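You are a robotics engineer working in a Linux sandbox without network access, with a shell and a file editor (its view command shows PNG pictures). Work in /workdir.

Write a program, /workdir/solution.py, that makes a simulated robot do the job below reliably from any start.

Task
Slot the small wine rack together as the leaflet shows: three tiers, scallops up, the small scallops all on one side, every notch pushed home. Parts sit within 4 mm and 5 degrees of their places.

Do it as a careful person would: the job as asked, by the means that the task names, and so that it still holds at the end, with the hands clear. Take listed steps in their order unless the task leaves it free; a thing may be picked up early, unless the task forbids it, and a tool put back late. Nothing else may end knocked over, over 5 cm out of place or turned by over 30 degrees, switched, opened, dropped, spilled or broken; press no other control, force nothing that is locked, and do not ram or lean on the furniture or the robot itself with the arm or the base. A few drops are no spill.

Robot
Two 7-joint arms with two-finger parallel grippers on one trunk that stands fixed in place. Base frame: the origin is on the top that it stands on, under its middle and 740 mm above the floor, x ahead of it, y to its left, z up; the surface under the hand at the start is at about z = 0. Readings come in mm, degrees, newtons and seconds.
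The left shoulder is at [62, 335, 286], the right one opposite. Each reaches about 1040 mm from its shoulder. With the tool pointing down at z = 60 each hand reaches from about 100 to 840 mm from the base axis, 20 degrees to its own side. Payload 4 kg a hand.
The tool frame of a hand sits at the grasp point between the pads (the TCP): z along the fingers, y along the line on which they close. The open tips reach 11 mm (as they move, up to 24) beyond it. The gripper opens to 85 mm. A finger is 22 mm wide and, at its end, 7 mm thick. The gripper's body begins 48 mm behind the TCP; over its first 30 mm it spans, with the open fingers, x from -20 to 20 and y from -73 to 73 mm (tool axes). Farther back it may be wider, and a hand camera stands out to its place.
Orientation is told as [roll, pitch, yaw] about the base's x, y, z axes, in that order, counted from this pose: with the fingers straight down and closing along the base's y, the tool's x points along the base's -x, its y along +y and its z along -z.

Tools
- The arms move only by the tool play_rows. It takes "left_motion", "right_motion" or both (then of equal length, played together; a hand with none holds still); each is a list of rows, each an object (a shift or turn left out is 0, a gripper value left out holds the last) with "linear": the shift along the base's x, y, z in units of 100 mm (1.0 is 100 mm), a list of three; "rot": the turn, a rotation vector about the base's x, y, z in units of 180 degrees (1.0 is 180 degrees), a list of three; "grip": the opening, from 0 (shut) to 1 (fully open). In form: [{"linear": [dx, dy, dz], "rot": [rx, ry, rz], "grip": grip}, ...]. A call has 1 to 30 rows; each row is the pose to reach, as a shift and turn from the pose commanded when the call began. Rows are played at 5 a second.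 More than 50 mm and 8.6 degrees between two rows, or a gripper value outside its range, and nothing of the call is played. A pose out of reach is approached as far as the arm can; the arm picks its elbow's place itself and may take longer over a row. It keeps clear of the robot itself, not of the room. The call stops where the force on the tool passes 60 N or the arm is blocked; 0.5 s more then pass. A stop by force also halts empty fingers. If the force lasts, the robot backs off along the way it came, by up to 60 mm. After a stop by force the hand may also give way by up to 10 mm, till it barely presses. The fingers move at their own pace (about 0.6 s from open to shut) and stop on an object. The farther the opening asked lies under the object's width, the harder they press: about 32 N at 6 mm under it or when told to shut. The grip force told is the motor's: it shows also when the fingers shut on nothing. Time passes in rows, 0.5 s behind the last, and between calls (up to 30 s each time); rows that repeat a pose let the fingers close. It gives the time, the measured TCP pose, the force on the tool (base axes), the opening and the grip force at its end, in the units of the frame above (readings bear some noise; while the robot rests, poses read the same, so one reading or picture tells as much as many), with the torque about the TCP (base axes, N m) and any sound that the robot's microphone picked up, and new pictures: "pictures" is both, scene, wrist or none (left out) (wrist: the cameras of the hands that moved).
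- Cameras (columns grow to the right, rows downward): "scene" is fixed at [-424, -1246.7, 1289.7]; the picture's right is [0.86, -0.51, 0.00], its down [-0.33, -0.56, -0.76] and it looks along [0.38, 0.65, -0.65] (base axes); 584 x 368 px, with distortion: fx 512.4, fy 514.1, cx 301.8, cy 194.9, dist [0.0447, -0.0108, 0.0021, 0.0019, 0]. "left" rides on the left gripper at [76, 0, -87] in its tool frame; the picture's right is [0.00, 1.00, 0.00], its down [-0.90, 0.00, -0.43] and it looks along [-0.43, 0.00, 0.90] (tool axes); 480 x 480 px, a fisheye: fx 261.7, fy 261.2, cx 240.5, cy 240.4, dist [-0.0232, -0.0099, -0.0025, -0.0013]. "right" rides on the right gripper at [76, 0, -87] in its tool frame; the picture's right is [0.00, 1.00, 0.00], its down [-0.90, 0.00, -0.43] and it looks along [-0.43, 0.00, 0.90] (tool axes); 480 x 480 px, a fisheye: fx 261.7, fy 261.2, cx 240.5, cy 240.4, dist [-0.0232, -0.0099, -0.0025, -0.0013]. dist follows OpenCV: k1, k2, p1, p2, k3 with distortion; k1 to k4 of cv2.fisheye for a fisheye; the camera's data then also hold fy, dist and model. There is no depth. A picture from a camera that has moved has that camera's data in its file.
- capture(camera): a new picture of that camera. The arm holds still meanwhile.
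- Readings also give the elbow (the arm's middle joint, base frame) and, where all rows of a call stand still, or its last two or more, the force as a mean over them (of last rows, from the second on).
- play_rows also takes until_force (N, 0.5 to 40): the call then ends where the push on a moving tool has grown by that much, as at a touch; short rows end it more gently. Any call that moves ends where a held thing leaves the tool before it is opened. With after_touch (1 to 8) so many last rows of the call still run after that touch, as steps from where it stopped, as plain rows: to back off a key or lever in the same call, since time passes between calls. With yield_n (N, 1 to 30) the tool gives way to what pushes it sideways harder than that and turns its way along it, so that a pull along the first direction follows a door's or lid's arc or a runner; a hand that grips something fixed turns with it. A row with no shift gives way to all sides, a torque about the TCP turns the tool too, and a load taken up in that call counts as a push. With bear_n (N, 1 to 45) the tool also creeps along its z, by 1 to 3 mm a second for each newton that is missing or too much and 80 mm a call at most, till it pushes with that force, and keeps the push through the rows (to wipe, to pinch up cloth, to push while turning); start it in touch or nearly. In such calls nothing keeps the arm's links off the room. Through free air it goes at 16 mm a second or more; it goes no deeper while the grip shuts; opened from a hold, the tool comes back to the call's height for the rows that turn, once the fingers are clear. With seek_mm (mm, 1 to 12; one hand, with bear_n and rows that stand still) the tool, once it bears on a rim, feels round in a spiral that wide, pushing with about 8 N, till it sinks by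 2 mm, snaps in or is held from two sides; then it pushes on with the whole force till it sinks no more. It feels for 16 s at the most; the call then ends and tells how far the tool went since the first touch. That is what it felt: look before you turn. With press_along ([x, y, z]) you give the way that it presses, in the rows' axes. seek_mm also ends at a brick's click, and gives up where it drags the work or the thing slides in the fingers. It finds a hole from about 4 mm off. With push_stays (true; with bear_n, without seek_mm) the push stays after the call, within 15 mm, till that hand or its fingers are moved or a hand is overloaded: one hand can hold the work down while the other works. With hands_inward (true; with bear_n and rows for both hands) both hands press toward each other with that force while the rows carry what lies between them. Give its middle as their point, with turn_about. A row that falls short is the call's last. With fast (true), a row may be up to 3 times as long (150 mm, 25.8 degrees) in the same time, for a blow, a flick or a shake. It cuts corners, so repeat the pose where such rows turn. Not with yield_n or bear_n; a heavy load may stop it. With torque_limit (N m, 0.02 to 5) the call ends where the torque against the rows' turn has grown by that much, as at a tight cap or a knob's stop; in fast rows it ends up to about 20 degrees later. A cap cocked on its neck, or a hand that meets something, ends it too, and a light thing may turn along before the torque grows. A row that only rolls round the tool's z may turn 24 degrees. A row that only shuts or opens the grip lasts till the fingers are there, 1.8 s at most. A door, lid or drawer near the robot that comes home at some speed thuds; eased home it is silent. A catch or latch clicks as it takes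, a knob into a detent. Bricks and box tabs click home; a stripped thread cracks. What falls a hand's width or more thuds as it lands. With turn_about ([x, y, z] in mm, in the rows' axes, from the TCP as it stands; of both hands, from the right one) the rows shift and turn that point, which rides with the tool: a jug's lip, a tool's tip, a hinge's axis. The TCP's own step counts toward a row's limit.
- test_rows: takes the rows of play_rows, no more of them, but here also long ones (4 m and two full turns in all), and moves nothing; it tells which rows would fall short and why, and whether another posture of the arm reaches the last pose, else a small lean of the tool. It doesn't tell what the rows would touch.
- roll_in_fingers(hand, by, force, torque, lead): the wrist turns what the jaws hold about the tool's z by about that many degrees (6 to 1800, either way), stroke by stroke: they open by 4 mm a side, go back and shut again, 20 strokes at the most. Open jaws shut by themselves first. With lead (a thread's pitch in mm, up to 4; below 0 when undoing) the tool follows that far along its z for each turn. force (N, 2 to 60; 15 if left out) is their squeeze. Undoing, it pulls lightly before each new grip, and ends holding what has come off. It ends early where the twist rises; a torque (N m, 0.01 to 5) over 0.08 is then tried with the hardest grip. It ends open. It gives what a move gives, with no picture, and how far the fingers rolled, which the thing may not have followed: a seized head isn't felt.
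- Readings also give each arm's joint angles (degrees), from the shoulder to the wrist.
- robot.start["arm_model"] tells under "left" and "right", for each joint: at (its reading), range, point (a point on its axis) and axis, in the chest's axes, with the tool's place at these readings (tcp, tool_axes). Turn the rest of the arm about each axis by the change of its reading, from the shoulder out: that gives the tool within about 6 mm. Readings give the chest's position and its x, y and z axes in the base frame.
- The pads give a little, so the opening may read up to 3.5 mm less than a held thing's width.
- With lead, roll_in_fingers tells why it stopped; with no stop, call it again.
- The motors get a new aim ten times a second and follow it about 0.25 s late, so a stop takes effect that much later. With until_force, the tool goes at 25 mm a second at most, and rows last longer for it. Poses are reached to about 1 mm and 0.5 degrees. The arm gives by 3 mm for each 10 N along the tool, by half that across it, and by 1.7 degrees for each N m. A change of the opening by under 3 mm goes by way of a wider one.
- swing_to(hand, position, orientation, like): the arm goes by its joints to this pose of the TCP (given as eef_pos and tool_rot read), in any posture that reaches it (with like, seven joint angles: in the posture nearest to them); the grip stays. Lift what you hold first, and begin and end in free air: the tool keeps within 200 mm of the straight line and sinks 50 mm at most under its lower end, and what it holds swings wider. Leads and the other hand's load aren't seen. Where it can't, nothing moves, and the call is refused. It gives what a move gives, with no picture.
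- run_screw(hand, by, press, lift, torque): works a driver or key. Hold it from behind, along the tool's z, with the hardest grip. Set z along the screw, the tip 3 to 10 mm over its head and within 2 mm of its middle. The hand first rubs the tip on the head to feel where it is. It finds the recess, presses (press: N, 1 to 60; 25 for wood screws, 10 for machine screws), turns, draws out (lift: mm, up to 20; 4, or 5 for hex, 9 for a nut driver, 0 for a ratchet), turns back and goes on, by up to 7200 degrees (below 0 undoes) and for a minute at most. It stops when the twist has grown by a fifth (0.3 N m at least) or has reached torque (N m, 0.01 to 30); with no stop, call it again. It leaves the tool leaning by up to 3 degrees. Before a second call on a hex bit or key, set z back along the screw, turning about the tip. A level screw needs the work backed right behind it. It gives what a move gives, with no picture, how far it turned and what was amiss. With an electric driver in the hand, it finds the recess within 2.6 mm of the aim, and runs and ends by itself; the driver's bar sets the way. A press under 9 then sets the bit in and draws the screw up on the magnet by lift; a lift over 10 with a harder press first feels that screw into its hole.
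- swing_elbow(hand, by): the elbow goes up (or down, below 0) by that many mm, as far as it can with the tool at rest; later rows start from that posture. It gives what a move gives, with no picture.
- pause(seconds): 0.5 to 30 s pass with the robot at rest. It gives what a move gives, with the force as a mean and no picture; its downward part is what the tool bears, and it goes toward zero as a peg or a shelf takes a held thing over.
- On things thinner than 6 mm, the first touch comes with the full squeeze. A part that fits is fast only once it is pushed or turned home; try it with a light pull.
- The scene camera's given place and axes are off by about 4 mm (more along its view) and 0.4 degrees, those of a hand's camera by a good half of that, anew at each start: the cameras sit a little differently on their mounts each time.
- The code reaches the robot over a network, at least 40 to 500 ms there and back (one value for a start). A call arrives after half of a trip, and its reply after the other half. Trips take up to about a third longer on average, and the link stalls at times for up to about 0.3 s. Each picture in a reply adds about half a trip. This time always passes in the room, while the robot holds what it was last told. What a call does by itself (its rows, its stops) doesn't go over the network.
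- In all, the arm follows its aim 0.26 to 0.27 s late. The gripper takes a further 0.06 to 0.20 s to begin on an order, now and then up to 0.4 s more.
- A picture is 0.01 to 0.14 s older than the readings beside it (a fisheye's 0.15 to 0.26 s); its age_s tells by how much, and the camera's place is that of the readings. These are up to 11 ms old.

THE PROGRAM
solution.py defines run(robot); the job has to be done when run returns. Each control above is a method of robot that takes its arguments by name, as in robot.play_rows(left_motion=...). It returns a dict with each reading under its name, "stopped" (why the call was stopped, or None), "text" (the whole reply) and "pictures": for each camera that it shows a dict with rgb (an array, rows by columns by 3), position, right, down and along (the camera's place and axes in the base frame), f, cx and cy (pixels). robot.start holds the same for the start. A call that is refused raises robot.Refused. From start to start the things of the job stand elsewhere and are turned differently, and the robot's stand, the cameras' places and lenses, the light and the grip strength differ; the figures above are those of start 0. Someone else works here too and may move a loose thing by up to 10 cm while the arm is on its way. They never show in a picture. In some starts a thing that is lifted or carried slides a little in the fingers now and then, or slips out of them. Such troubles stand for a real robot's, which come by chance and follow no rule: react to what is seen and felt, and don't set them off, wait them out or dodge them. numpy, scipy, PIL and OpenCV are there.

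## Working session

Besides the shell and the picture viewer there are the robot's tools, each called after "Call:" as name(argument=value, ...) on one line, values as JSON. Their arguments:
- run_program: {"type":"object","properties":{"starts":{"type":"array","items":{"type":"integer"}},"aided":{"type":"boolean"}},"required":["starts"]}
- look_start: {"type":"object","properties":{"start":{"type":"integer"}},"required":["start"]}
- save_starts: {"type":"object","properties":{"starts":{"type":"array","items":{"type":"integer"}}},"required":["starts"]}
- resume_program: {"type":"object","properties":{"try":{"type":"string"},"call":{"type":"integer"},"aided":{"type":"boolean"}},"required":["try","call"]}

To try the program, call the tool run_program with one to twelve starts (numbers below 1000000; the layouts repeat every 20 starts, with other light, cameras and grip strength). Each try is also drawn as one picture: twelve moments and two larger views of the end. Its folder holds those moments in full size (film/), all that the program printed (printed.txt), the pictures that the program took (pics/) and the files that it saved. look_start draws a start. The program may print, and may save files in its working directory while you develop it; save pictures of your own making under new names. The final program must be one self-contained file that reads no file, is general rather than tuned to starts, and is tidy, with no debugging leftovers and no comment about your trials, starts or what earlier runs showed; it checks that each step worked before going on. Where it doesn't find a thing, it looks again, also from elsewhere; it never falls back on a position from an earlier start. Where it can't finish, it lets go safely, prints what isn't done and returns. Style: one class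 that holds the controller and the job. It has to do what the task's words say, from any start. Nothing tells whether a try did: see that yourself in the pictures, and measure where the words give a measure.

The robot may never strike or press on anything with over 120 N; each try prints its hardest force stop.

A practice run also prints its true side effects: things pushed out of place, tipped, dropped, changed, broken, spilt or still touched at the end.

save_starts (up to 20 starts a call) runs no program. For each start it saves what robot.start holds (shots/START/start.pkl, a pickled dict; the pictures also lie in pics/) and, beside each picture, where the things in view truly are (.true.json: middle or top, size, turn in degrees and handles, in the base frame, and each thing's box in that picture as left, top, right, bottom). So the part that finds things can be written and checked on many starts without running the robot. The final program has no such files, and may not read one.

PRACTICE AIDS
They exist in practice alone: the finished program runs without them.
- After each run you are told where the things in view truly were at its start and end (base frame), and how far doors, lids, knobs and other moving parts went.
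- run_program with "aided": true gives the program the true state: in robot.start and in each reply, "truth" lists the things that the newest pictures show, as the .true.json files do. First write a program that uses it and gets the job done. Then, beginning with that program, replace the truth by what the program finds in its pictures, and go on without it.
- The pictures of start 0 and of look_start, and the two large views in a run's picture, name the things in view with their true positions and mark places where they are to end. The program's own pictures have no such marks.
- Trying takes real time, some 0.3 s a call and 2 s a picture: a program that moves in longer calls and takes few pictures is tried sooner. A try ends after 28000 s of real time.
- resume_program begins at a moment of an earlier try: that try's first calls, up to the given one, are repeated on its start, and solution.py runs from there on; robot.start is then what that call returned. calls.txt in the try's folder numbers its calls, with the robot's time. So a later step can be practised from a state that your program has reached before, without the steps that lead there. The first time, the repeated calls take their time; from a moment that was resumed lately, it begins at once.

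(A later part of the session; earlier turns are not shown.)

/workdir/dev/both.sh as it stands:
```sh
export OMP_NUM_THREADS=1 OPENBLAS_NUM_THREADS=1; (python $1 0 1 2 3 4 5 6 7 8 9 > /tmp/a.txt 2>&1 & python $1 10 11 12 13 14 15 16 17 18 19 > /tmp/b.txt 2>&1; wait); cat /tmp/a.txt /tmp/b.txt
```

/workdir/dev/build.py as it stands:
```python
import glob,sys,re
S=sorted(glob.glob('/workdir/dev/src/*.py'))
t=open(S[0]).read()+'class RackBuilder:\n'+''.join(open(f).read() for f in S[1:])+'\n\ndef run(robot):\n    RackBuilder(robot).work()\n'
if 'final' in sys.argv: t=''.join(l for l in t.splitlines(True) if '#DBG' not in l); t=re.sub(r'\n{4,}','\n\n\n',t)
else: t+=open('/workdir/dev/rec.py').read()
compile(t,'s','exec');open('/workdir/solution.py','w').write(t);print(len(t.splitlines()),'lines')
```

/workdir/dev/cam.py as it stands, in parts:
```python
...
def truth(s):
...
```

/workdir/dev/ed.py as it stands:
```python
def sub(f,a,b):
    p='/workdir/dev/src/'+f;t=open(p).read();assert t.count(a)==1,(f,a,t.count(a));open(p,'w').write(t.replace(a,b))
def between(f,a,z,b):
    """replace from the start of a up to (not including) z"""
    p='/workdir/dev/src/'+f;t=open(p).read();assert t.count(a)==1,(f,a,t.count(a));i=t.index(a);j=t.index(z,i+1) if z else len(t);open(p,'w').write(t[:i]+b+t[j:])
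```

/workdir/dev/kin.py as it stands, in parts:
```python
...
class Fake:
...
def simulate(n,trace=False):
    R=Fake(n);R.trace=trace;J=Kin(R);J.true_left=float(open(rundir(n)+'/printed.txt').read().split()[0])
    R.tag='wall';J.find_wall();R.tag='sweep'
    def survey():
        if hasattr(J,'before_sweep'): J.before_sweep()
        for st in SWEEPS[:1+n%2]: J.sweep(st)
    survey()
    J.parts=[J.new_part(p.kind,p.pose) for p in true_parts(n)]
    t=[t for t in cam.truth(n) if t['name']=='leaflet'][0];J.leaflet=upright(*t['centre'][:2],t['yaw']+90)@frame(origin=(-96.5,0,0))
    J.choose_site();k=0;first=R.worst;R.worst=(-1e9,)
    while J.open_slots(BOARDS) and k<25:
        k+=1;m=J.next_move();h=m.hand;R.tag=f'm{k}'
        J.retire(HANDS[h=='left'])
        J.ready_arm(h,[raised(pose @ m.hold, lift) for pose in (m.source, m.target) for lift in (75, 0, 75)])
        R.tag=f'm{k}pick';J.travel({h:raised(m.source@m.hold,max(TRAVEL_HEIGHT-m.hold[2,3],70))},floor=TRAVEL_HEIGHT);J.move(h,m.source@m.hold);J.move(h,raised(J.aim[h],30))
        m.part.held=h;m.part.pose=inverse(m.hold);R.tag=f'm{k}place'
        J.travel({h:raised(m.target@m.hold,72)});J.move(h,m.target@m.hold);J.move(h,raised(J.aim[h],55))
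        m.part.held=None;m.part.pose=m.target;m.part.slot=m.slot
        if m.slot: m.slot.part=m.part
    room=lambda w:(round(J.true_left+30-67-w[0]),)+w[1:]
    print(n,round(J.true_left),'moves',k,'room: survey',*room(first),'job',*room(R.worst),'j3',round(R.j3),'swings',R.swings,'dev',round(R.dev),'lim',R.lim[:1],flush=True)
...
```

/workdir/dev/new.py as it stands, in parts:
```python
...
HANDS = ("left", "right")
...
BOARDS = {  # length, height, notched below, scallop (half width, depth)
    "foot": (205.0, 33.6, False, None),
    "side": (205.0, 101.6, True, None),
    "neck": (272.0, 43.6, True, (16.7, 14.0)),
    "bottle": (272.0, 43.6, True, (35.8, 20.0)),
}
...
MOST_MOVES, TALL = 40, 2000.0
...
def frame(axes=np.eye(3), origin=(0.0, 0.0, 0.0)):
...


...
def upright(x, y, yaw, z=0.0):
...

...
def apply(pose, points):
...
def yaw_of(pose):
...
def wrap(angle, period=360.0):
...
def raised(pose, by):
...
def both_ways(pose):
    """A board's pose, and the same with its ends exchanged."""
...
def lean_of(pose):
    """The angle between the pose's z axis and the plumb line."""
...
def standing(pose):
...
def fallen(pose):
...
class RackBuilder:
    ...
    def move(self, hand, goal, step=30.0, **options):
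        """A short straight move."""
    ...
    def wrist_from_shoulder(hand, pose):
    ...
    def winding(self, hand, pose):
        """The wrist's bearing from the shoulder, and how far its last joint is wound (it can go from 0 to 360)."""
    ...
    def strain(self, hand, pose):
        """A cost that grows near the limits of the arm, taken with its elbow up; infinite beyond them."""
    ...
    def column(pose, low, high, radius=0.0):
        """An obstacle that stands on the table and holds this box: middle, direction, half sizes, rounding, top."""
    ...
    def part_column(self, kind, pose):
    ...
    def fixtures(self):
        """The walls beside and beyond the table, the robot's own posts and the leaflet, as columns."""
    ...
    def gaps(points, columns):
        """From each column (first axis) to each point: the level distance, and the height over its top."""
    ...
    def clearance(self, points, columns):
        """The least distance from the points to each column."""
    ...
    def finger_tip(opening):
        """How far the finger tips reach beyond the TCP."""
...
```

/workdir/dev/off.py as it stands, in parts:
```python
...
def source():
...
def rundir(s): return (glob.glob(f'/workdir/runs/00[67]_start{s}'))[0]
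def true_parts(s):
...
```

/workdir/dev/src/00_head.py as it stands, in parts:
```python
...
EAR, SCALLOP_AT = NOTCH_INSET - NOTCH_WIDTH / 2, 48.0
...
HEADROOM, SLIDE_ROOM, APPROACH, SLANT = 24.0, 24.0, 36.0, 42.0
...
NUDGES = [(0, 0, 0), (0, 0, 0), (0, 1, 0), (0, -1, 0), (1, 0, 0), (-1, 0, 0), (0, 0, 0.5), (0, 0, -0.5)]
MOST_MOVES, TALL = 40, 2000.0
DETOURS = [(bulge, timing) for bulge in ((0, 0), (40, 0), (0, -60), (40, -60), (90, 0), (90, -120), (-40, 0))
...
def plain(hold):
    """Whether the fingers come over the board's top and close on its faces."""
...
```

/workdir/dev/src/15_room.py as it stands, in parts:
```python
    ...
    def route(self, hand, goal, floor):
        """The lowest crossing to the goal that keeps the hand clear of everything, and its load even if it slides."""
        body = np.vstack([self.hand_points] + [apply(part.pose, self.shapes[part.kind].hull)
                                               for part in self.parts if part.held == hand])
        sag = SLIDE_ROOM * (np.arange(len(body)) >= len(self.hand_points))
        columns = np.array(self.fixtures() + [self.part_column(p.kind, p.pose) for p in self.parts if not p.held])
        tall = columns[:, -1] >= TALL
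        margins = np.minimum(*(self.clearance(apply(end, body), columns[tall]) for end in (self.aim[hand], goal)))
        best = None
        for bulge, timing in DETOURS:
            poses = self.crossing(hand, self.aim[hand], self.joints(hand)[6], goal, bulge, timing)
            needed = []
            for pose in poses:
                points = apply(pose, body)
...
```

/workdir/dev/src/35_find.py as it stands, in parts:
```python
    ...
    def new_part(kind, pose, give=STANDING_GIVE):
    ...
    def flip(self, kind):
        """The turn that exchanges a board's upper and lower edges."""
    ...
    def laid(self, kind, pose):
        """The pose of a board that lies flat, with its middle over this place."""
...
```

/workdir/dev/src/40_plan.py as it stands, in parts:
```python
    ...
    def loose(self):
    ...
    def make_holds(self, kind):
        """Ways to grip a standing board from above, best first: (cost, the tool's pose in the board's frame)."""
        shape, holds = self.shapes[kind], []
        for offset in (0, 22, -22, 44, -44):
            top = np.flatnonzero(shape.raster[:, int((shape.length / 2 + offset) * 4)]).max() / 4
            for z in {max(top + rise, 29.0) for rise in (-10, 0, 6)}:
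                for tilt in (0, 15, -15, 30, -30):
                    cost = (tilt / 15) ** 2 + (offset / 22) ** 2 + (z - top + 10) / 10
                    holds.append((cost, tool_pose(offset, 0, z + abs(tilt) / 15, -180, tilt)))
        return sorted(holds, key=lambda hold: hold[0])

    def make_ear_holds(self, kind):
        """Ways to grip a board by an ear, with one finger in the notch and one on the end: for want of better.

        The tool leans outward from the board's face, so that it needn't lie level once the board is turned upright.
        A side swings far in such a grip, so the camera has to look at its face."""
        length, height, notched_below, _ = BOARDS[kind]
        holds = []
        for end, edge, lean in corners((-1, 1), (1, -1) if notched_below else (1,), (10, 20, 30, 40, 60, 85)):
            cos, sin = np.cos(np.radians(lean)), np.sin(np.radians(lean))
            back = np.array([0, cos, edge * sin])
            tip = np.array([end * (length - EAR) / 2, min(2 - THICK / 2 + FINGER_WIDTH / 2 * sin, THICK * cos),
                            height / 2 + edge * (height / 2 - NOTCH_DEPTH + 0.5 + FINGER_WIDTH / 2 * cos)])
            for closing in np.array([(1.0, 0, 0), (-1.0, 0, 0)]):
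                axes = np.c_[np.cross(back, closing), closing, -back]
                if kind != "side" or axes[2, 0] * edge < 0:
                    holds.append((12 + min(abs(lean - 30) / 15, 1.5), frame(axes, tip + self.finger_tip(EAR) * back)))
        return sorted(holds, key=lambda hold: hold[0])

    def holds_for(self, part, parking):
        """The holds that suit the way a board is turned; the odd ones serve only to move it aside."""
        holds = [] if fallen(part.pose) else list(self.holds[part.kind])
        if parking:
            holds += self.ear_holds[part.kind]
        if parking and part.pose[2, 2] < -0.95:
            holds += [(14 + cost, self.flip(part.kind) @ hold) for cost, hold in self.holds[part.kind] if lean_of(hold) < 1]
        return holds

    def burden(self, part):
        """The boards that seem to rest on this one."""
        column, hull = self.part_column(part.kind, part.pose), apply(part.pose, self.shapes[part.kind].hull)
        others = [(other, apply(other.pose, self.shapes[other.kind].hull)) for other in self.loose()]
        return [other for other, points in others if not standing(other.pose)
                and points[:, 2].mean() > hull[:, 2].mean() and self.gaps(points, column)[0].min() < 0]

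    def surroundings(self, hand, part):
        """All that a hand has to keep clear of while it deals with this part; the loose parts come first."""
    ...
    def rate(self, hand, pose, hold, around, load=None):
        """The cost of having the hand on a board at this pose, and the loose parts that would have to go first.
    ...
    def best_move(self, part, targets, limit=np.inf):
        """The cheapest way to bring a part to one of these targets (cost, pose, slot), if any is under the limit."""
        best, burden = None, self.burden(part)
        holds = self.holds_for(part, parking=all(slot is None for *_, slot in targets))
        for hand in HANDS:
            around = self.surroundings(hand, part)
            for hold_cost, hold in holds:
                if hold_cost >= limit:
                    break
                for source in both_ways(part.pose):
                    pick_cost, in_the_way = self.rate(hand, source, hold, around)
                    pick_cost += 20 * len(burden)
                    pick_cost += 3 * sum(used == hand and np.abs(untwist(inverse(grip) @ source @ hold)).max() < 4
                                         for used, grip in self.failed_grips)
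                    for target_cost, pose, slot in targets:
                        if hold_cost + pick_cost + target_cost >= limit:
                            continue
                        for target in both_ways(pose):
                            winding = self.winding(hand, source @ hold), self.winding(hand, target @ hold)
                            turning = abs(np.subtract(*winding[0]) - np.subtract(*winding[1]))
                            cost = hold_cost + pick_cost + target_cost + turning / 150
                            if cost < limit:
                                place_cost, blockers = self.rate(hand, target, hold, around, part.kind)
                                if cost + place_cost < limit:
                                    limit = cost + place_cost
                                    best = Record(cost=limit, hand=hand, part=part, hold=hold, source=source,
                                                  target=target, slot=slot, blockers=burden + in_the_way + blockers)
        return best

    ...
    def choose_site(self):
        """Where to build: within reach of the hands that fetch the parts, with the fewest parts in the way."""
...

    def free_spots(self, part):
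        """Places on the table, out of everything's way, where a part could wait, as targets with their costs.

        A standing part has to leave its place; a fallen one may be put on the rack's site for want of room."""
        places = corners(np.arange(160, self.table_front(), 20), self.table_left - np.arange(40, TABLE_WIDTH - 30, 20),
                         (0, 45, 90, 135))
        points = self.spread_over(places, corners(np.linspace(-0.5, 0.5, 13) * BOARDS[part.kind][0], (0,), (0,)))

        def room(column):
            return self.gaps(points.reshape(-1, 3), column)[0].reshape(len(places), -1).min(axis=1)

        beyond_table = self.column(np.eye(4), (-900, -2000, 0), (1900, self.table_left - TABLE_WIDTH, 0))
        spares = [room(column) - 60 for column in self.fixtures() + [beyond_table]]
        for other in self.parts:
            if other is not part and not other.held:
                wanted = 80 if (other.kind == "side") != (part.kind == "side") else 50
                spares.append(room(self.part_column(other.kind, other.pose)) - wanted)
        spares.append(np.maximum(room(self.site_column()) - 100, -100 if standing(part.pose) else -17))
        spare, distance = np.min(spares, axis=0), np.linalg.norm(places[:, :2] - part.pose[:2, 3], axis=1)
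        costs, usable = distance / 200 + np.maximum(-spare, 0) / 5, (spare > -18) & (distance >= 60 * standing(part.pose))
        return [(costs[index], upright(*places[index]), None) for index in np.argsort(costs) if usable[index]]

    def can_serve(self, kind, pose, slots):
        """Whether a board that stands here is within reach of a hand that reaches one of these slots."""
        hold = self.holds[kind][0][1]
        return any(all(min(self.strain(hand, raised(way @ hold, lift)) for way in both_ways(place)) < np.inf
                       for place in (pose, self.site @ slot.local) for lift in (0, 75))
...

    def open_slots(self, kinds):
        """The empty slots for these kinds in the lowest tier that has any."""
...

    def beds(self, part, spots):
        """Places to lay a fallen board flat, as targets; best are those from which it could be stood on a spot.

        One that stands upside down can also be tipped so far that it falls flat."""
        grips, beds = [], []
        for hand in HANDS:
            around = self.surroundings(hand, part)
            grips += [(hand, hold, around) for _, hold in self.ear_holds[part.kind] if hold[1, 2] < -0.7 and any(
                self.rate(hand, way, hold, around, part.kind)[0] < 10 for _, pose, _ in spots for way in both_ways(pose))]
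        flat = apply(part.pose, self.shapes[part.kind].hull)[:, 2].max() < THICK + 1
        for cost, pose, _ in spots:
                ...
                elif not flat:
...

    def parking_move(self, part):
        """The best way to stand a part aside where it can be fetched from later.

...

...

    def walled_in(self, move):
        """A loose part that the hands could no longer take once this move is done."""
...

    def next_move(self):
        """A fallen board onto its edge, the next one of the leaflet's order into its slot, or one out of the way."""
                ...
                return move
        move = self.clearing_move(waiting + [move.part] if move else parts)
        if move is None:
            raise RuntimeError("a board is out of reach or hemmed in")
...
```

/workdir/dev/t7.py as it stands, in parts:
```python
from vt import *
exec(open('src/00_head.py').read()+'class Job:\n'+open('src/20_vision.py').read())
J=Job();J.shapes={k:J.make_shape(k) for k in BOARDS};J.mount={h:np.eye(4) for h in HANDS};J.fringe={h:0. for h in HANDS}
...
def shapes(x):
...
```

```bash
cd /workdir/dev && cat off.py; cat > plansim.py <<'E'
"""Planner only: at a random move the carried board lands flat somewhere along its way; does the plan get to the end?"""
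from off import *
import off,sys,time,pickle,copy
off.debug=lambda *a:None
from kin import Fake
np.set_printoptions(precision=0,suppress=True,linewidth=200,legacy='1.25')
def setup(n):
    J=Job(Fake(n));J.table_left=float(open(rundir(n)+'/printed.txt').read().split()[0])
    J.parts=[J.new_part(p.kind,p.pose) for p in true_parts(n)]
    t=[t for t in cam.truth(n) if t['name']=='leaflet'][0];J.leaflet=upright(*t['centre'][:2],t['yaw']+90)@frame(origin=(-96.5,0,0))
    return J
def do(J,m):
    m.part.pose=m.target;m.part.slot=m.slot
    if m.slot: m.slot.part=m.part
    elif fallen(m.target) and abs(m.target[2,2])>.1: m.part.pose=J.laid(m.part.kind,upright(*m.target[:2,3],yaw_of(m.target)))
def drop(J,m,rng):
    for k in range(200):
        f=rng.random()**2;pose=upright(*((1-f)*m.source[:2,3]+f*m.target[:2,3]+rng.normal(size=2)*(20+k/2)),yaw_of(m.source)+f*wrap(yaw_of(m.target)-yaw_of(m.source),180)+rng.normal()*15+180*rng.integers(2))
        pose=J.laid(m.part.kind,pose) if rng.random()<.85 else pose@J.flip(m.part.kind)
        cols=[J.part_column(p.kind,p.pose) for p in J.parts if p is not m.part]+J.fixtures()
        pts=apply(pose,J.shapes[m.part.kind].hull)
        if J.gaps(pts,np.array(cols))[0].min()>1 and pts[:,0].min()>0 and pts[:,1].min()>J.table_left-1200: m.part.pose=pose;return
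def simulate(n,seed,say=False):
    rng=np.random.default_rng(seed*100+n);J=setup(n);J.choose_site();when=rng.integers(12);log=[];t0=time.time();what=''
    try:
        for k in range(MOST_MOVES):
            if not J.open_slots(BOARDS): break
            m=J.next_move()
            if say: print(k,m.part.kind,m.hand,m.source[:3,3],'->',m.target[:3,3],round(yaw_of(m.target)),m.target[2,:3],'slot' if m.slot else 'PARK',round(m.cost,1))
            if k==when:
                drop(J,m,rng);what=f'{k} {m.part.kind} {m.part.pose[:3,3]} {yaw_of(m.part.pose):.0f} {m.part.pose[2,:3]}';log.append('D')
                if say: print('DROP',what)
                if not any(s.part for s in J.slots): J.choose_site()
                continue
            log.append('.' if m.slot else 'p' if standing(m.source) else 'R' if standing(m.target) else 'b');do(J,m)
        res='ok' if not J.open_slots(BOARDS) else 'LOOP'
    except RuntimeError as e: res='FAIL '+str(e)
    print(n,seed,res,''.join(log),what,'%.0fs'%(time.time()-t0),flush=True)
    return J
if __name__=='__main__':
    import os
    for n in sys.argv[1:]:
        if ':' in n: simulate(*map(int,n.split(':')),say=True)
        else:
            for seed in eval(os.environ.get('SEEDS','range(3)')): simulate(int(n),seed)
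E
time bash both.sh plansim.py
```

```text
from vt import *
import cam,glob
SRC=sorted(glob.glob('/workdir/dev/src/*.py'))
def source():
    return open(SRC[0]).read()+'class Job:\n'+''.join(open(f).read() for f in SRC[1:])
exec(source())
def blank(state=None):
    J=Job.__new__(Job);J.shapes={k:J.make_shape(k) for k in BOARDS};J.mount={h:np.eye(4) for h in HANDS};J.fringe={h:-.4 for h in HANDS};J.state=state
    return J
def load(path):
    L=pickle.load(open(path+'/log.pkl','rb'))
    for n,kw,c in L:
        for h,p in c['pictures'].items(): p['rgb']=cv2.imdecode(p['rgb'],1)
    return L
def survey_views(path,n=14):
    L=load(path);J=blank();V=[]
    for name,kw,c in L:
        if name!='capture': J.state=c
        for h in HANDS:
            if h in c['pictures']: V.append(J.make_view(h,c['pictures'][h]))
    return J,V

def rundir(s): return (glob.glob(f'/workdir/runs/00[67]_start{s}'))[0]
def true_parts(s):
    return [Record(kind=KIND[t['name']],pose=upright(*t['centre'][:2],t['yaw']),held=False,give=np.array([9,9,.01,.001,.001,5])) for t in cam.truth(s%20) if t['name'] in KIND]
def render(J,v,P):
    m=np.zeros((480,480),np.uint8)
    for p in P:
        ring=J.outline(p.kind);d=[]
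        for a,b in zip(ring,np.roll(ring,-1,0)):
            n=max(1,int(np.linalg.norm(b-a)/8));d+=[a+(b-a)*k/n for k in range(n)]
        d=np.array(d)
        A,B=[J.project(v,apply(J.pose_in(p,v),np.c_[d[:,0],0*d[:,0]+y,d[:,1]])) for y in(-9,9)]
        for q in(A,B): cv2.fillPoly(m,[np.round(q*8).astype(np.int32)],1,shift=3)
        for i in range(len(d)): cv2.fillConvexPoly(m,np.round(np.array([A[i-1],A[i],B[i],B[i-1]])*8).astype(np.int32),1,shift=3)
    return m>0
def load_some(path,idx):
    L=pickle.load(open(path+'/log.pkl','rb'))
    return L
def view_at(J,L,i,h):
    c=L[i][2];J.state=c;p=dict(c['pictures'][h])
    if p['rgb'].ndim<3: p['rgb']=cv2.imdecode(p['rgb'],1)
    return J.make_view(h,p)
def at_time(L,t): return [i for i,(n,k,c) in enumerate(L) if abs(c.get('time',-9)-t)<.05 and c['pictures']][0]
def g(v): return (255*(v.image/255.)**.7).astype(np.uint8)
0 0 ok ..........DbbR.. 10 neck [383. 300.  44.] -16 [-0.  0. -1.] 9s
0 1 ok .........DbR... 9 side [ 331. -323.    9.] 166 [0. 1. 0.] 4s
0 2 ok DbR............ 0 foot [ 206. -165.    9.] 23 [0. 1. 0.] 3s
1 0 ok .....DR....... 5 side [ 284. -224.    9.] -162 [0. 1. 0.] 2s
1 1 ok ...DbbR......... 3 bottle [331. 304.  44.] -5 [-0.  0. -1.] 4s
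1 2 ok ...DbR......... 3 bottle [319. 293.   9.] -179 [0. 1. 0.] 2s
2 0 ok ..........DR.. 10 neck [296. 192.   9.] 28 [0. 1. 0.] 2s
2 1 LOOP .....DbR....pppppppppppppppppppppppppppp 5 side [ 301. -375.    9.] 168 [0. 1. 0.] 9s
2 2 ok ..DbR.......... 2 neck [240. 114.   9.] -24 [0. 1. 0.] 3s
3 0 ok .........DR... 9 side [ 448. -299.    9.] -26 [0. 1. 0.] 2s
3 1 ok ......DR...... 6 bottle [335. 408.   9.] 18 [0. 1. 0.] 2s
3 2 ok ...DbRp......... 3 neck [286. 258.   9.] -178 [0. 1. 0.] 4s
4 0 ok p.......DbR..... 8 bottle [513. 370.   9.] 42 [0. 1. 0.] 5s
4 1 ok p.......DbbR..... 8 bottle [542. 423.   9.] 109 [0. 1. 0.] 9s
4 2 ok p.......DbR..... 8 bottle [544. 412.   9.] 91 [0. 1. 0.] 5s
5 0 ok ........DR.... 8 side [ 326. -180.    9.] -116 [0. 1. 0.] 2s
5 1 ok ...DpppbR......... 3 bottle [316. 282.   9.] 178 [0. 1. 0.] 5s
5 2 ok ......DbbR...... 6 neck [336. 360.   9.] -177 [0. 1. 0.] 3s
6 0 ok .....DbR....... 5 side [ 288. -490.    9.] -176 [0. 1. 0.] 2s
6 1 LOOP ......DbR.....pppppppppppppppppppppppppp 6 neck [312. 120.   9.] -16 [0. 1. 0.] 10s
6 2 LOOP ......DbR.....pppppppppppppppppppppppppp 6 neck [338.  83.   9.] 177 [0. 1. 0.] 8s
7 0 ok .p.........DbR.. 11 bottle [302. 306.   9.] -11 [0. 1. 0.] 5s
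7 1 ok .DbR........... 1 neck [ 189. -148.    9.] 46 [0. 1. 0.] 2s
7 2 ok .DpbRp........... 1 neck [293. -35.   9.] 37 [0. 1. 0.] 4s
8 0 ok ........DbR.... 8 side [ 285. -376.    9.] -149 [0. 1. 0.] 3s
8 1 ok DbR............ 0 foot [376. -77.   9.] -109 [0. 1. 0.] 3s
8 2 ok ..........DbR.. 10 neck [289. 185.   9.] 170 [0. 1. 0.] 5s
9 0 ok .....DbR....... 5 side [ 268. -249.  102.] 28 [-0.  0. -1.] 3s
9 1 ok ......DbR...... 6 neck [407. 296.   9.] 3 [0. 1. 0.] 3s
9 2 ok ........DR.... 8 side [ 260. -191.    9.] 36 [0. 1. 0.] 1s
10 0 FAIL a board is out of reach or hemmed in .........D 9 side [ 220. -583.    9.] -179 [0. 1. 0.] 9s
10 1 ok .......DbbR..... 7 bottle [342. 134.  44.] -20 [-0.  0. -1.] 8s
10 2 ok ...DbR......... 3 bottle [302. 101.  44.] -153 [-0.  0. -1.] 4s
11 0 ok .DbR........... 1 neck [244. -43.   9.] 133 [0. 1. 0.] 4s
11 1 LOOP .p...Dbppppppppppppppppppppppppppppppppp 5 side [ 296. -178.  102.] 16 [-0.  0. -1.] 32s
11 2 ok .DbR........... 1 neck [284. -87.  44.] 160 [-0.  0. -1.] 2s
12 0 ok p......DbR...... 7 bottle [341.  98.   9.] -172 [0. 1. 0.] 4s
12 1 ok p.DpbR........... 2 foot [370. -92.   9.] 38 [0. 1. 0.] 4s
12 2 ok DbR............ 0 neck [ 554. -385.   44.] -70 [-0.  0. -1.] 3s
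13 0 ok p.........DR... 10 side [ 358. -249.    9.] 145 [0. 1. 0.] 3s
13 1 ok p..DbR.......... 3 neck [299. 228.  44.] 15 [-0.  0. -1.] 4s
13 2 ok p.DbR........... 2 foot [378.  12.   9.] 55 [0. 1. 0.] 5s
14 0 ok .DbR........... 1 bottle [342. 185.   9.] -172 [0. 1. 0.] 4s
14 1 ok .DbR........... 1 bottle [341. 229.   9.] -153 [0. 1. 0.] 5s
14 2 ok DR.p........... 0 foot [291.  34.   9.] 151 [0. 1. 0.] 4s
15 0 ok ...........DbR. 11 bottle [290. 289.   9.] -146 [0. 1. 0.] 6s
15 1 ok .......DbR..... 7 bottle [358. 305.   9.] 24 [0. 1. 0.] 3s
15 2 ok ..........DbR.. 10 neck [226. 292.  44.] 132 [-0.  0. -1.] 6s
16 0 ok .p....DbR....... 6 side [304.  -9.   9.] -127 [0. 1. 0.] 3s
16 1 ok .pDbR........... 2 foot [223. 179.   9.] 108 [0. 1. 0.] 5s
16 2 ok .p.........DbR.. 11 bottle [352. 404.  44.] 9 [-0.  0. -1.] 5s
17 0 ok p.p.....DbR...... 8 neck [307. 289.   9.] 173 [0. 1. 0.] 4s
17 1 ok pDbR.p........... 1 foot [353.  90.   9.] -168 [0. 1. 0.] 5s
17 2 ok p.p.....DbbR...... 8 neck [293. 222.  44.] 21 [-0.  0. -1.] 7s
18 0 ok ..........DbR.. 10 bottle [229. 115.   9.] 4 [0. 1. 0.] 5s
18 1 ok ....DbR........ 4 side [ 331. -427.    9.] -171 [0. 1. 0.] 3s
18 2 ok .......DbR..... 7 bottle [381. 139.   9.] -144 [0. 1. 0.] 4s
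19 0 ok .......DbR..... 7 bottle [243. 273.   9.] 9 [0. 1. 0.] 3s
19 1 ok .....DpbR....... 5 side [ 438. -171.    9.] -28 [0. 1. 0.] 3s
19 2 ok .DbR........... 1 foot [338. 236.   9.] 173 [0. 1. 0.] 2s
real	2m47.059s
user	4m54.010s
sys	0m3.088s
```

```bash
cd /workdir/dev && export OMP_NUM_THREADS=1; for c in 2:1 6:1 11:1 10:0; do python plansim.py $c | head -19 | tail -15; echo; done
```

```text
4 side right [ 343. -284.    0.] -> [198. -60.  34.] 90 [0. 0. 1.] slot 3.4
5 side right [ 292. -364.    0.] -> [422. -60.  34.] 90 [0. 0. 1.] slot 5.4
DROP 5 side [ 301. -375.    9.] 168 [0. 1. 0.]
6 side left [ 301. -375.    9.] -> [ 280. -346.    9.] 180 [0. 1. 0.] PARK 21.7
7 side left [ 280. -346.    9.] -> [280. 505.   0.] 180 [0. 0. 1.] PARK 17.6
8 side right [ 382. -498.    0.] -> [422. -60.  34.] -90 [0. 0. 1.] slot 6.6
9 neck left [321. 340.   0.] -> [310.  18. 114.] 0 [0. 0. 1.] slot 6.2
10 bottle left [424. 414.   0.] -> [ 310. -138.  114.] 0 [0. 0. 1.] slot 6.2
11 side right [ 258. -417.    0.] -> [422. -60. 136.] -90 [0. 0. 1.] slot 6.3
12 side left [280. 505.   0.] -> [220. 505.   0.] 180 [0. 0. 1.] PARK 12.3
13 side left [220. 505.   0.] -> [280. 505.   0.] 180 [0. 0. 1.] PARK 12.3
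14 side left [280. 505.   0.] -> [220. 505.   0.] 180 [0. 0. 1.] PARK 12.3
15 side left [220. 505.   0.] -> [280. 505.   0.] 180 [0. 0. 1.] PARK 12.3
16 side left [280. 505.   0.] -> [220. 505.   0.] 180 [0. 0. 1.] PARK 12.3
17 side left [220. 505.   0.] -> [280. 505.   0.] 180 [0. 0. 1.] PARK 12.3

4 side right [ 221. -386.    0.] -> [ 412. -140.   34.] 90 [0. 0. 1.] slot 5.2
5 side right [ 355. -476.    0.] -> [ 188. -140.   34.] 90 [0. 0. 1.] slot 5.2
6 neck left [313. 122.   0.] -> [300. -62. 114.] 0 [0. 0. 1.] slot 3.9
DROP 6 neck [312. 120.   9.] -16 [0. 1. 0.]
7 neck left [312. 120.   9.] -> [360.  44.   9.] 180 [0. 1. 0.] PARK 19.7
8 neck left [360.  44.   9.] -> [440. 406.   0.] 180 [0. 0. 1.] PARK 17.7
9 bottle left [376. 179.   0.] -> [ 300. -218.  114.] 0 [0. 0. 1.] slot 4.3
10 neck left [334. 238.   0.] -> [300. -62. 114.] 0 [0. 0. 1.] slot 5.3
11 side right [ 326. -524.    0.] -> [ 188. -140.  136.] 90 [0. 0. 1.] slot 5.8
12 side right [ 292. -594.    0.] -> [ 412. -140.  136.] 90 [0. 0. 1.] slot 6.6
13 bottle left [349. 354.   0.] -> [ 300. -218.  216.] 0 [0. 0. 1.] slot 7.7
14 neck left [440. 406.   0.] -> [380. 406.   0.] 180 [0. 0. 1.] PARK 12.3
15 neck left [380. 406.   0.] -> [320. 406.   0.] 180 [0. 0. 1.] PARK 12.3
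16 neck left [320. 406.   0.] -> [400. 406.   0.] 180 [0. 0. 1.] PARK 12.4
17 neck left [400. 406.   0.] -> [480. 406.   0.] 180 [0. 0. 1.] PARK 12.4

4 neck right [ 580. -410.    0.] -> [310.  68.  12.] 0 [0. 0. 1.] slot 6.8
5 side left [ 299. -247.    0.] -> [422. -10.  34.] -90 [0. 0. 1.] slot 3.6
DROP 5 side [ 296. -178.  102.] 16 [-0.  0. -1.]
6 side right [ 296. -178.  102.] -> [160. 159.   9.] 180 [0. 1. 0.] PARK 28.0
7 side right [ 386. -317.    0.] -> [ 340. -270.    0.] 0 [0. 0. 1.] PARK 0.5
8 side right [ 340. -270.    0.] -> [ 400. -270.    0.] 0 [0. 0. 1.] PARK 0.3
9 side right [ 400. -270.    0.] -> [ 460. -270.    0.] 0 [0. 0. 1.] PARK 0.3
10 side right [ 460. -270.    0.] -> [ 520. -270.    0.] 0 [0. 0. 1.] PARK 0.3
11 side right [ 329. -383.    0.] -> [ 400. -370.    0.] 0 [0. 0. 1.] PARK 0.4
12 side right [ 400. -370.    0.] -> [ 340. -370.    0.] 0 [0. 0. 1.] PARK 0.3
13 side right [ 340. -370.    0.] -> [ 400. -370.    0.] 0 [0. 0. 1.] PARK 0.3
14 side right [ 400. -370.    0.] -> [ 340. -370.    0.] 0 [0. 0. 1.] PARK 0.3
15 side right [ 340. -370.    0.] -> [ 400. -370.    0.] 0 [0. 0. 1.] PARK 0.3
16 side right [ 400. -370.    0.] -> [ 340. -370.    0.] 0 [0. 0. 1.] PARK 0.3
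17 side right [ 340. -370.    0.] -> [ 400. -370.    0.] 0 [0. 0. 1.] PARK 0.3

0 foot right [383.  -1.   0.] -> [422. -70.   0.] 90 [0. 0. 1.] slot 2.5
1 foot left [ 234. -169.    0.] -> [198. -70.   0.] -90 [0. 0. 1.] slot 2.7
2 neck left [354.  88.   0.] -> [310.   8.  12.] 0 [0. 0. 1.] slot 2.4
3 bottle right [265. 161.   0.] -> [ 310. -148.   12.] 0 [0. 0. 1.] slot 3.0
4 side right [ 357. -414.    0.] -> [198. -70.  34.] 90 [0. 0. 1.] slot 5.3
5 side right [ 274. -361.    0.] -> [422. -70.  34.] -90 [0. 0. 1.] slot 6.4
6 neck left [394. 285.   0.] -> [310.   8. 114.] 0 [0. 0. 1.] slot 5.3
7 bottle left [320. 235.   0.] -> [ 310. -148.  114.] 0 [0. 0. 1.] slot 3.8
8 side right [ 252. -317.    0.] -> [422. -70. 136.] 90 [0. 0. 1.] slot 4.8
9 side right [ 236. -559.    0.] -> [198. -70. 136.] 90 [0. 0. 1.] slot 7.2
DROP 9 side [ 220. -583.    9.] -179 [0. 1. 0.]
10 0 FAIL a board is out of reach or hemmed in .........D 9 side [ 220. -583.    9.] -179 [0. 1. 0.] 6s
```

```bash
cd /workdir/dev && export OMP_NUM_THREADS=1; cat > t30.py <<'E'
from plansim import *
n,s=map(int,sys.argv[1].split(':'));B=simulate(n,s)
def nm(p): return f'{p.kind}{np.round(p.pose[:2,3])}'
print('left',B.table_left,'site',B.site[:2,3],yaw_of(B.site),'leaflet',B.leaflet[:2,3],[nm(p) for p in B.loose()])
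p=([p for p in B.loose() if not standing(p.pose)]+B.loose())[0]
print(np.round(p.pose,2))
for hand in HANDS:
    around=B.surroundings(hand,p)
    for c,h in B.holds_for(p,True):
        for s in both_ways(p.pose):
            r=B.rate(hand,s,h,around)
            if r[0]<np.inf: print(hand,round(c,1),h[:3,3],(s@h)[:3,3],round(lean_of(s@h)),'tgt lean',round(lean_of(h)),round(r[0],1),B.winding(hand,s@h)[1].round(),[nm(b) for b in r[1]])
sp=B.free_spots(p);print(len(sp))
E
python t30.py 10:0
```

```text
10 0 FAIL a board is out of reach or hemmed in .........D 9 side [ 220. -583.    9.] -179 [0. 1. 0.] 8s
left 486.5 site [310. -70.] 0.0 leaflet [ 522. -100.] ['neck[357. 419.]', 'side[ 220. -583.]', 'bottle[330. 340.]']
[[  -1.    0.   -0.  220.]
 [  -0.   -0.    1. -583.]
 [   0.    1.    0.    9.]
 [   0.    0.    0.    1.]]
1524
```

```bash
cd /workdir/dev && export OMP_NUM_THREADS=1; cat >> t30.py <<'E'
hand=sys.argv[2];around=B.surroundings(hand,p)
for c,h in B.holds_for(p,True):
    for s in both_ways(p.pose)[:1]:
        t=s@h;w=B.wrist_from_shoulder(hand,t);pts=apply(t,B.hand_points)
        print(t[:3,3],round(lean_of(t)),'w',w,'wind',round(B.winding(hand,t)[1]),B.strain(hand,t),B.strain(hand,raised(t,75)),'z',pts[:,2].min().round(1),B.clearance(pts,around.columns).min().round(1),B.clearance(pts,around.columns).argmin())
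E
python t30.py 10:0 right
```

```text
10 0 FAIL a board is out of reach or hemmed in .........D 9 side [ 220. -583.    9.] -179 [0. 1. 0.] 6s
left 486.5 site [310. -70.] 0.0 leaflet [ 522. -100.] ['neck[357. 419.]', 'side[ 220. -583.]', 'bottle[330. 340.]']
[[  -1.    0.   -0.  220.]
 [  -0.   -0.    1. -583.]
 [   0.    1.    0.    9.]
 [   0.    0.    0.    1.]]
1524
[ 313. -469.   28.] 30 w [250.  16.  10.] wind 273 inf inf z 2.2 45.4 17
[ 315. -593.   28.] 30 w [ 258. -417.   10.] wind 31 inf inf z 2.2 185.3 15
[ 122. -473.   28.] 30 w [59. 12. 10.] wind 281 inf inf z 2.2 -48.1 15
[ 125. -596.   28.] 30 w [  68. -421.   10.] wind 8 inf inf z 2.2 107.1 15
[ 313. -472.   28.] 20 w [251. -36.  33.] wind 261 inf 0.0 z 2.2 66.8 15
[ 313. -466.   28.] 40 w [249.  62. -21.] wind 283 inf inf z 2.1 43.2 19
[ 315. -590.   28.] 20 w [ 257. -365.   33.] wind 34 inf inf z 2.2 191.7 15
[ 315. -595.   28.] 40 w [ 259. -464.  -21.] wind 28 inf inf z 2.1 181.5 15
[ 122. -476.   28.] 20 w [ 60. -40.  33.] wind 235 inf inf z 2.2 -49.4 15
[ 122. -470.   28.] 40 w [ 58.  59. -21.] wind 314 inf inf z 2.1 -49.3 15
[ 125. -593.   28.] 20 w [  67. -369.   33.] wind 9 inf inf z 2.2 108.4 15
[ 125. -599.   28.] 40 w [  68. -468.  -21.] wind 7 inf inf z 2.1 107.5 15
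[ 313. -475.   28.] 10 w [252. -92.  47.] wind 249 inf 0.0 z 2.2 108.5 15
[ 315. -586.   28.] 10 w [ 256. -310.   47.] wind 38 inf 1.5206350478202657 z 2.2 200.2 15
[ 122. -479.   28.] 10 w [ 61. -95.  47.] wind 212 inf inf z 2.2 -25.2 15
[ 124. -590.   28.] 10 w [  66. -313.   47.] wind 11 inf inf z 2.2 110.7 15
[ 313. -464.   24.] 60 w [ 248.  134. -108.] wind 297 inf inf z 2.1 -6.5 8
[ 313. -465.   13.] 85 w [ 247.  173. -246.] wind 304 inf inf z -38.8 -8.8 8
[ 315. -597.   24.] 60 w [ 261. -535. -108.] wind 25 inf inf z 2.1 182.9 15
[ 315. -596.   13.] 85 w [ 261. -574. -246.] wind 23 inf inf z -38.8 186.9 16
[ 122. -468.   24.] 60 w [  57.  130. -108.] wind 335 inf inf z 2.1 -42.3 15
[ 122. -469.   13.] 85 w [  56.  169. -246.] wind 341 inf inf z -38.8 -41.5 15
[ 125. -601.   24.] 60 w [  70. -539. -108.] wind 6 inf inf z 2.1 114.5 15
[ 125. -600.   13.] 85 w [  71. -578. -246.] wind 6 inf inf z -38.8 134.7 15
```

```bash
cd /workdir/dev && export OMP_NUM_THREADS=1; python - <<'E'
from ed import *
sub('40_plan.py','''    def free_spots(self, part):
        """Places on the table, out of everything's way, where a part could wait, as targets with their costs.
''','''    def free_spots(self, part, needed):
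        """Places where a part could wait, clear of all things and of the needed columns, as targets with their costs.
''')
sub('40_plan.py','''        for other in self.parts:
            if other is not part and not other.held:
                wanted''','''        spares += [room(column) - 30 for column in needed]
        for other in self.parts:
            if other is not part and not other.held:
                wanted''')
between('40_plan.py','    def can_serve(','    def open_slots(','''    def can_serve(self, hand, kind, pose):
        """Whether this hand could take a board that stands here, or bring it here, if no other were in the way."""
        around = Record(loose=[], seated=slice(0), columns=np.array(self.fixtures()))
        return any(self.rate(hand, way, self.holds[kind][0][1], around)[0] < np.inf for way in both_ways(pose))

''')
between('40_plan.py','    def parking_move(','    def walled_in(','''    def parking_move(self, part, needed):
        """The best way to stand a part aside where it can be fetched from later.

        A fallen board that can't be stood up from where it is gets laid where it can."""
        spots, down = [], fallen(part.pose)
        hands = [hand for hand in HANDS
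                 if any(self.can_serve(hand, part.kind, self.site @ slot.local) for slot in self.open_slots([part.kind]))]
        for cost, pose, _ in self.free_spots(part, needed):
            if all(np.linalg.norm((pose - other)[:2, 3]) > (55 if down else 90) or (down and pose[:2, 0] @ other[:2, 0] < 0.9)
                   for _, other, _ in spots) and any(self.can_serve(hand, part.kind, pose) for hand in hands):
                spots.append((cost, pose, None))
                if len(spots) == 12 and not down:
                    break
        best = self.best_move(part, spots)
        if down and (best is None or best.blockers):
            best = self.best_move(part, self.beds(part, spots), best.cost if best else np.inf) or best
        return best

    def room_for(self, move):
        """The columns that the hand and its board fill at both ends of a move."""
        low, high = (-58, -69, -200), (100, 69, 24)
        return [self.part_column(move.part.kind, move.target)] + [
            self.column(pose @ move.hold, low, high) for pose in (move.source, move.target)]

    def clearing_move(self, parts, needed=()):
        """A move that takes aside the first of these parts that can go, or else one that is in their way."""
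        queue = [(part, list(needed)) for part in parts]
        for part, needed in queue:
            aside = self.parking_move(part, needed)
            if aside and not aside.blockers:
                return aside
            queue += [(other, needed + self.room_for(aside)) for other in (aside.blockers if aside else [])
                      if all(other is not queued for queued, _ in queue)]
        return None

''')
sub('40_plan.py','''        move = self.clearing_move(waiting + [move.part] if move else parts)
''','''        move = self.clearing_move(waiting + [move.part], self.room_for(move)) if move else self.clearing_move(parts)
''')
E
SEEDS='range(8)' bash both.sh plansim.py > /tmp/ps.txt; grep -vc " ok " /tmp/ps.txt; grep -v " ok " /tmp/ps.txt; awk 'length($4)>19' /tmp/ps.txt | grep " ok "
```

```text
2
6 3 FAIL a board is out of reach or hemmed in .........D 9 side [ 262. -560.    9.] 43 [0. 1. 0.] 4s
10 0 FAIL a board is out of reach or hemmed in .........D 9 side [ 220. -583.    9.] -179 [0. 1. 0.] 6s
```

```bash
cd /workdir/dev && export OMP_NUM_THREADS=1; python - <<'E'
from ed import *
sub('40_plan.py','''so that it needn't lie level once the board is turned upright.
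        A side swings far in such a grip, so the camera has to look at its face."""''','''so that it needn't lie level once the board is turned upright."""''')
sub('40_plan.py','''                if kind != "side" or axes[2, 0] * edge < 0:
                    holds.append((12 + min(abs(lean - 30) / 15, 1.5), frame(axes, tip + self.finger_tip(EAR) * back)))
''','''                blind = kind == "side" and axes[2, 0] * edge > 0
                holds.append((12 + min(abs(lean - 30) / 15, 1.5) + BLIND * blind,
                              frame(axes, tip + self.finger_tip(EAR) * back)))
''')
sub('00_head.py','MOST_MOVES, TALL = 40, 2000.0','MOST_MOVES, TALL, BLIND = 40, 2000.0, 15.0')
E
python plansim.py 6:3 10:0 | grep -A8 DROP
```

```text
DROP 9 side [ 262. -560.    9.] 43 [0. 1. 0.]
10 side right [ 262. -560.    9.] -> [ 520. -614.    0.] 135 [0. 0. 1.] PARK 29.1
11 side right [ 520. -614.    0.] -> [ 412. -140.  136.] -90 [0. 0. 1.] slot 7.4
12 neck left [334. 238.   0.] -> [300. -62. 216.] 0 [0. 0. 1.] slot 5.3
13 bottle left [349. 354.   0.] -> [ 300. -218.  216.] 0 [0. 0. 1.] slot 7.6
6 3 ok .........DR... 9 side [ 262. -560.    9.] 43 [0. 1. 0.] 3s
0 foot right [383.  -1.   0.] -> [422. -70.   0.] 90 [0. 0. 1.] slot 2.5
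1 foot left [ 234. -169.    0.] -> [198. -70.   0.] -90 [0. 0. 1.] slot 2.7
2 neck left [354.  88.   0.] -> [310.   8.  12.] 0 [0. 0. 1.] slot 2.4
--
DROP 9 side [ 220. -583.    9.] -179 [0. 1. 0.]
10 side right [ 220. -583.    9.] -> [ 180. -584.    9.] 180 [0. 1. 0.] PARK 32.3
11 side left [ 180. -584.    9.] -> [240. 266.   0.] 180 [0. 0. 1.] PARK 21.6
12 side right [240. 266.   0.] -> [198. -70. 136.] 90 [0. 0. 1.] slot 5.2
13 bottle left [330. 340.   0.] -> [ 310. -148.  216.] 0 [0. 0. 1.] slot 5.2
14 neck left [357. 419.   0.] -> [310.   8. 216.] 0 [0. 0. 1.] slot 6.9
10 0 ok .........DbR... 9 side [ 220. -583.    9.] -179 [0. 1. 0.] 8s
```

```bash
cd /workdir/dev && export OMP_NUM_THREADS=1; python - <<'E'
from ed import *
sub('40_plan.py','''                blind = kind == "side" and axes[2, 0] * edge > 0
                holds.append((12 + min(abs(lean - 30) / 15, 1.5) + BLIND * blind,
                              frame(axes, tip + self.finger_tip(EAR) * back)))
''','''                cost = BLIND_COST if kind == "side" and axes[2, 0] * edge > 0 else 12
                holds.append((cost + min(abs(lean - 30) / 15, 1.5), frame(axes, tip + self.finger_tip(EAR) * back)))
''')
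sub('40_plan.py','''so that it needn't lie level once the board is turned upright."""''','''so that it needn't lie level once the board is turned upright.
        A side swings far in such a grip: unless the camera looks at its face, the hold is a blind one."""''')
sub('00_head.py','MOST_MOVES, TALL, BLIND = 40, 2000.0, 15.0','MOST_MOVES, TALL, BLIND_COST = 40, 2000.0, 20.0')
between('40_plan.py','    def holds_for(','    def burden(','''    def holds_for(self, part, targets):
        """The holds that suit the way a board is turned; odd ones serve only to park it, blind ones to lay it down."""
        holds = [] if fallen(part.pose) else list(self.holds[part.kind])
        if all(slot is None for *_, slot in targets):
            laying = all(fallen(pose) for _, pose, _ in targets)
            holds += [(cost, hold) for cost, hold in self.ear_holds[part.kind] if laying or cost < BLIND_COST]
            if part.pose[2, 2] < -0.95:
                flip = self.flip(part.kind)
                holds += [(14 + cost, flip @ hold) for cost, hold in self.holds[part.kind] if lean_of(hold) < 1]
        return sorted(holds, key=lambda hold: hold[0])

''')
sub('40_plan.py','''        best, burden = None, self.burden(part)
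        holds = self.holds_for(part, parking=all(slot is None for *_, slot in targets))
''','''        best, burden, holds = None, self.burden(part), self.holds_for(part, targets)
''')
sub('40_plan.py','''        return sorted(holds, key=lambda hold: hold[0])

    def holds_for''','''        return holds

    def holds_for''')
sub('40_plan.py','''        grips, beds = [], []
        for hand in HANDS:
            around = self.surroundings(hand, part)
            grips += [(hand, hold, around) for _, hold in self.ear_holds[part.kind] if hold[1, 2] < -0.7 and any(
                self.rate(hand, way, hold, around, part.kind)[0] < 10 for _, pose, _ in spots for way in both_ways(pose))]
''','''        holds = [hold for cost, hold in self.ear_holds[part.kind] if cost < BLIND_COST and hold[1, 2] < -0.7]
        ways, grips, beds = [way for _, pose, _ in spots for way in both_ways(pose)], [], []
        for hand in HANDS:
            around = self.surroundings(hand, part)
            grips += [(hand, hold, around) for hold in holds
                      if any(self.rate(hand, way, hold, around, part.kind)[0] < 10 for way in ways)]
''')
sub('15_room.py','''        body = np.vstack([self.hand_points] + [apply(part.pose, self.shapes[part.kind].hull)
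                                               for part in self.parts if part.held == hand])
        sag = SLIDE_ROOM * (np.arange(len(body)) >= len(self.hand_points))
''','''        body, sag = self.hand_points, np.zeros(len(self.hand_points))
        for part in [part for part in self.parts if part.held == hand]:
            shape = self.shapes[part.kind]
            body = np.vstack([body, apply(part.pose, shape.hull)])
            sag = np.r_[sag, np.full(len(shape.hull), SLIDE_ROOM if plain(part.hold) else shape.height)]
''')
E
sed -i 's/m.part.held=h;/m.part.held=h;m.part.hold=m.hold;/' kin.py
python plansim.py 6:3 10:0 | grep -A6 DROP;  bash both.sh kin.py
```

```text
DROP 9 side [ 262. -560.    9.] 43 [0. 1. 0.]
10 side right [ 262. -560.    9.] -> [ 296. -518.    9.] -45 [0. 1. 0.] PARK 25.6
11 side right [ 296. -518.    9.] -> [ 300. -514.    0.] 0 [0. 0. 1.] PARK 13.8
12 side right [ 300. -514.    0.] -> [ 412. -140.  136.] 90 [0. 0. 1.] slot 5.5
13 neck left [334. 238.   0.] -> [300. -62. 216.] 0 [0. 0. 1.] slot 5.3
14 bottle left [349. 354.   0.] -> [ 300. -218.  216.] 0 [0. 0. 1.] slot 7.6
6 3 ok .........DbR... 9 side [ 262. -560.    9.] 43 [0. 1. 0.] 3s
--
DROP 9 side [ 220. -583.    9.] -179 [0. 1. 0.]
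10 side right [ 220. -583.    9.] -> [ 180. -584.    9.] 180 [0. 1. 0.] PARK 25.3
11 side left [ 180. -584.    9.] -> [240. 266.   0.] 180 [0. 0. 1.] PARK 21.6
12 side right [240. 266.   0.] -> [198. -70. 136.] 90 [0. 0. 1.] slot 5.2
13 bottle left [330. 340.   0.] -> [ 310. -148.  216.] 0 [0. 0. 1.] slot 5.2
14 neck left [357. 419.   0.] -> [310.   8. 216.] 0 [0. 0. 1.] slot 6.9
10 0 ok .........DbR... 9 side [ 220. -583.    9.] -179 [0. 1. 0.] 4s
0 541 moves 12 room: survey 128 sweep [ 22. -15.  10.] job 52 m12pick [-29.  34. -12.] j3 59 swings 1 dev 0 lim []
1 689 moves 12 room: survey 252 sweep [-34.  16.  -7.] job 216 m12pick [-21.  41.  29.] j3 50 swings 2 dev 8 lim []
2 545 moves 12 room: survey 116 sweep [ 28. -17.  22.] job 86 m8pick [-21.  36. -10.] j3 43 swings 0 dev 0 lim []
3 700 moves 12 room: survey 236 sweep [-47.  18. -24.] job 177 m12pick [-36.  38.  11.] j3 56 swings 3 dev 8 lim []
4 694 moves 13 room: survey 284 sweep [-19.  16.  15.] job 127 m13pick [-54.  35.  -3.] j3 68 swings 2 dev 3 lim []
5 690 moves 12 room: survey 223 sweep [-49.  18. -27.] job 205 m12pick [-29.  33.  22.] j3 51 swings 3 dev 6 lim []
6 446 moves 12 room: survey 50 sweep [ 15. -12.  -7.] job 55 m1 [-15.  10. -24.] j3 52 swings 2 dev 3 lim []
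7 491 moves 13 room: survey 54 sweep [ 31. -18.  24.] job 78 m13pick [-11.  30.   9.] j3 58 swings 3 dev 3 lim []
8 540 moves 12 room: survey 122 sweep [ 25. -15.  12.] job 86 m12pick [-23.  31.   5.] j3 81 swings 1 dev 4 lim []
9 590 moves 12 room: survey 74 wall [-42.  31. -73.] job 92 m12pick [-33.  33.   2.] j3 73 swings 1 dev 4 lim []
10 486 moves 12 room: survey 72 sweep [ 22. -16.  14.] job 78 m12pick [-9. 32. 10.] j3 62 swings 3 dev 3 lim []
11 590 moves 13 room: survey 160 sweep [ 28. -17.  24.] job 89 m9pick [-32.  36.  -5.] j3 68 swings 1 dev 0 lim []
12 596 moves 13 room: survey 154 sweep [ 32. -19.  35.] job 129 m13pick [-24.  33.  14.] j3 75 swings 1 dev 7 lim []
13 696 moves 13 room: survey 228 wall [-42.  20. -16.] job 193 m13pick [-29.  40.  24.] j3 58 swings 2 dev 8 lim []
14 799 moves 13 room: survey 354 wall [-33.  19.  -5.] job 207 m13pick [-58.  38.  11.] j3 55 swings 4 dev 11 lim []
15 595 moves 12 room: survey 164 sweep [ 28. -18.  25.] job 135 m8pick [-22.  34.  10.] j3 52 swings 1 dev 4 lim []
16 798 moves 13 room: survey 363 wall [-33.  16.  -4.] job 221 m9pick [-55.  37. -18.] j3 59 swings 3 dev 19 lim []
17 593 moves 14 room: survey 54 wall [122. -31.  75.] job 142 m1 [-50.  15. -42.] j3 138 swings 3 dev 71 lim []
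18 451 moves 12 room: survey 57 sweep [ 14. -12.  -6.] job 43 m2 [-26.  12. -37.] j3 60 swings 3 dev 10 lim []
19 692 moves 12 room: survey 248 sweep [-38.  16. -11.] job 162 m8pick [-44.  32.  22.] j3 56 swings 3 dev 10 lim []
```

```bash
cd /workdir/dev && python build.py && cp ../solution.py sol_run018.py
```

```text
1735 lines
```

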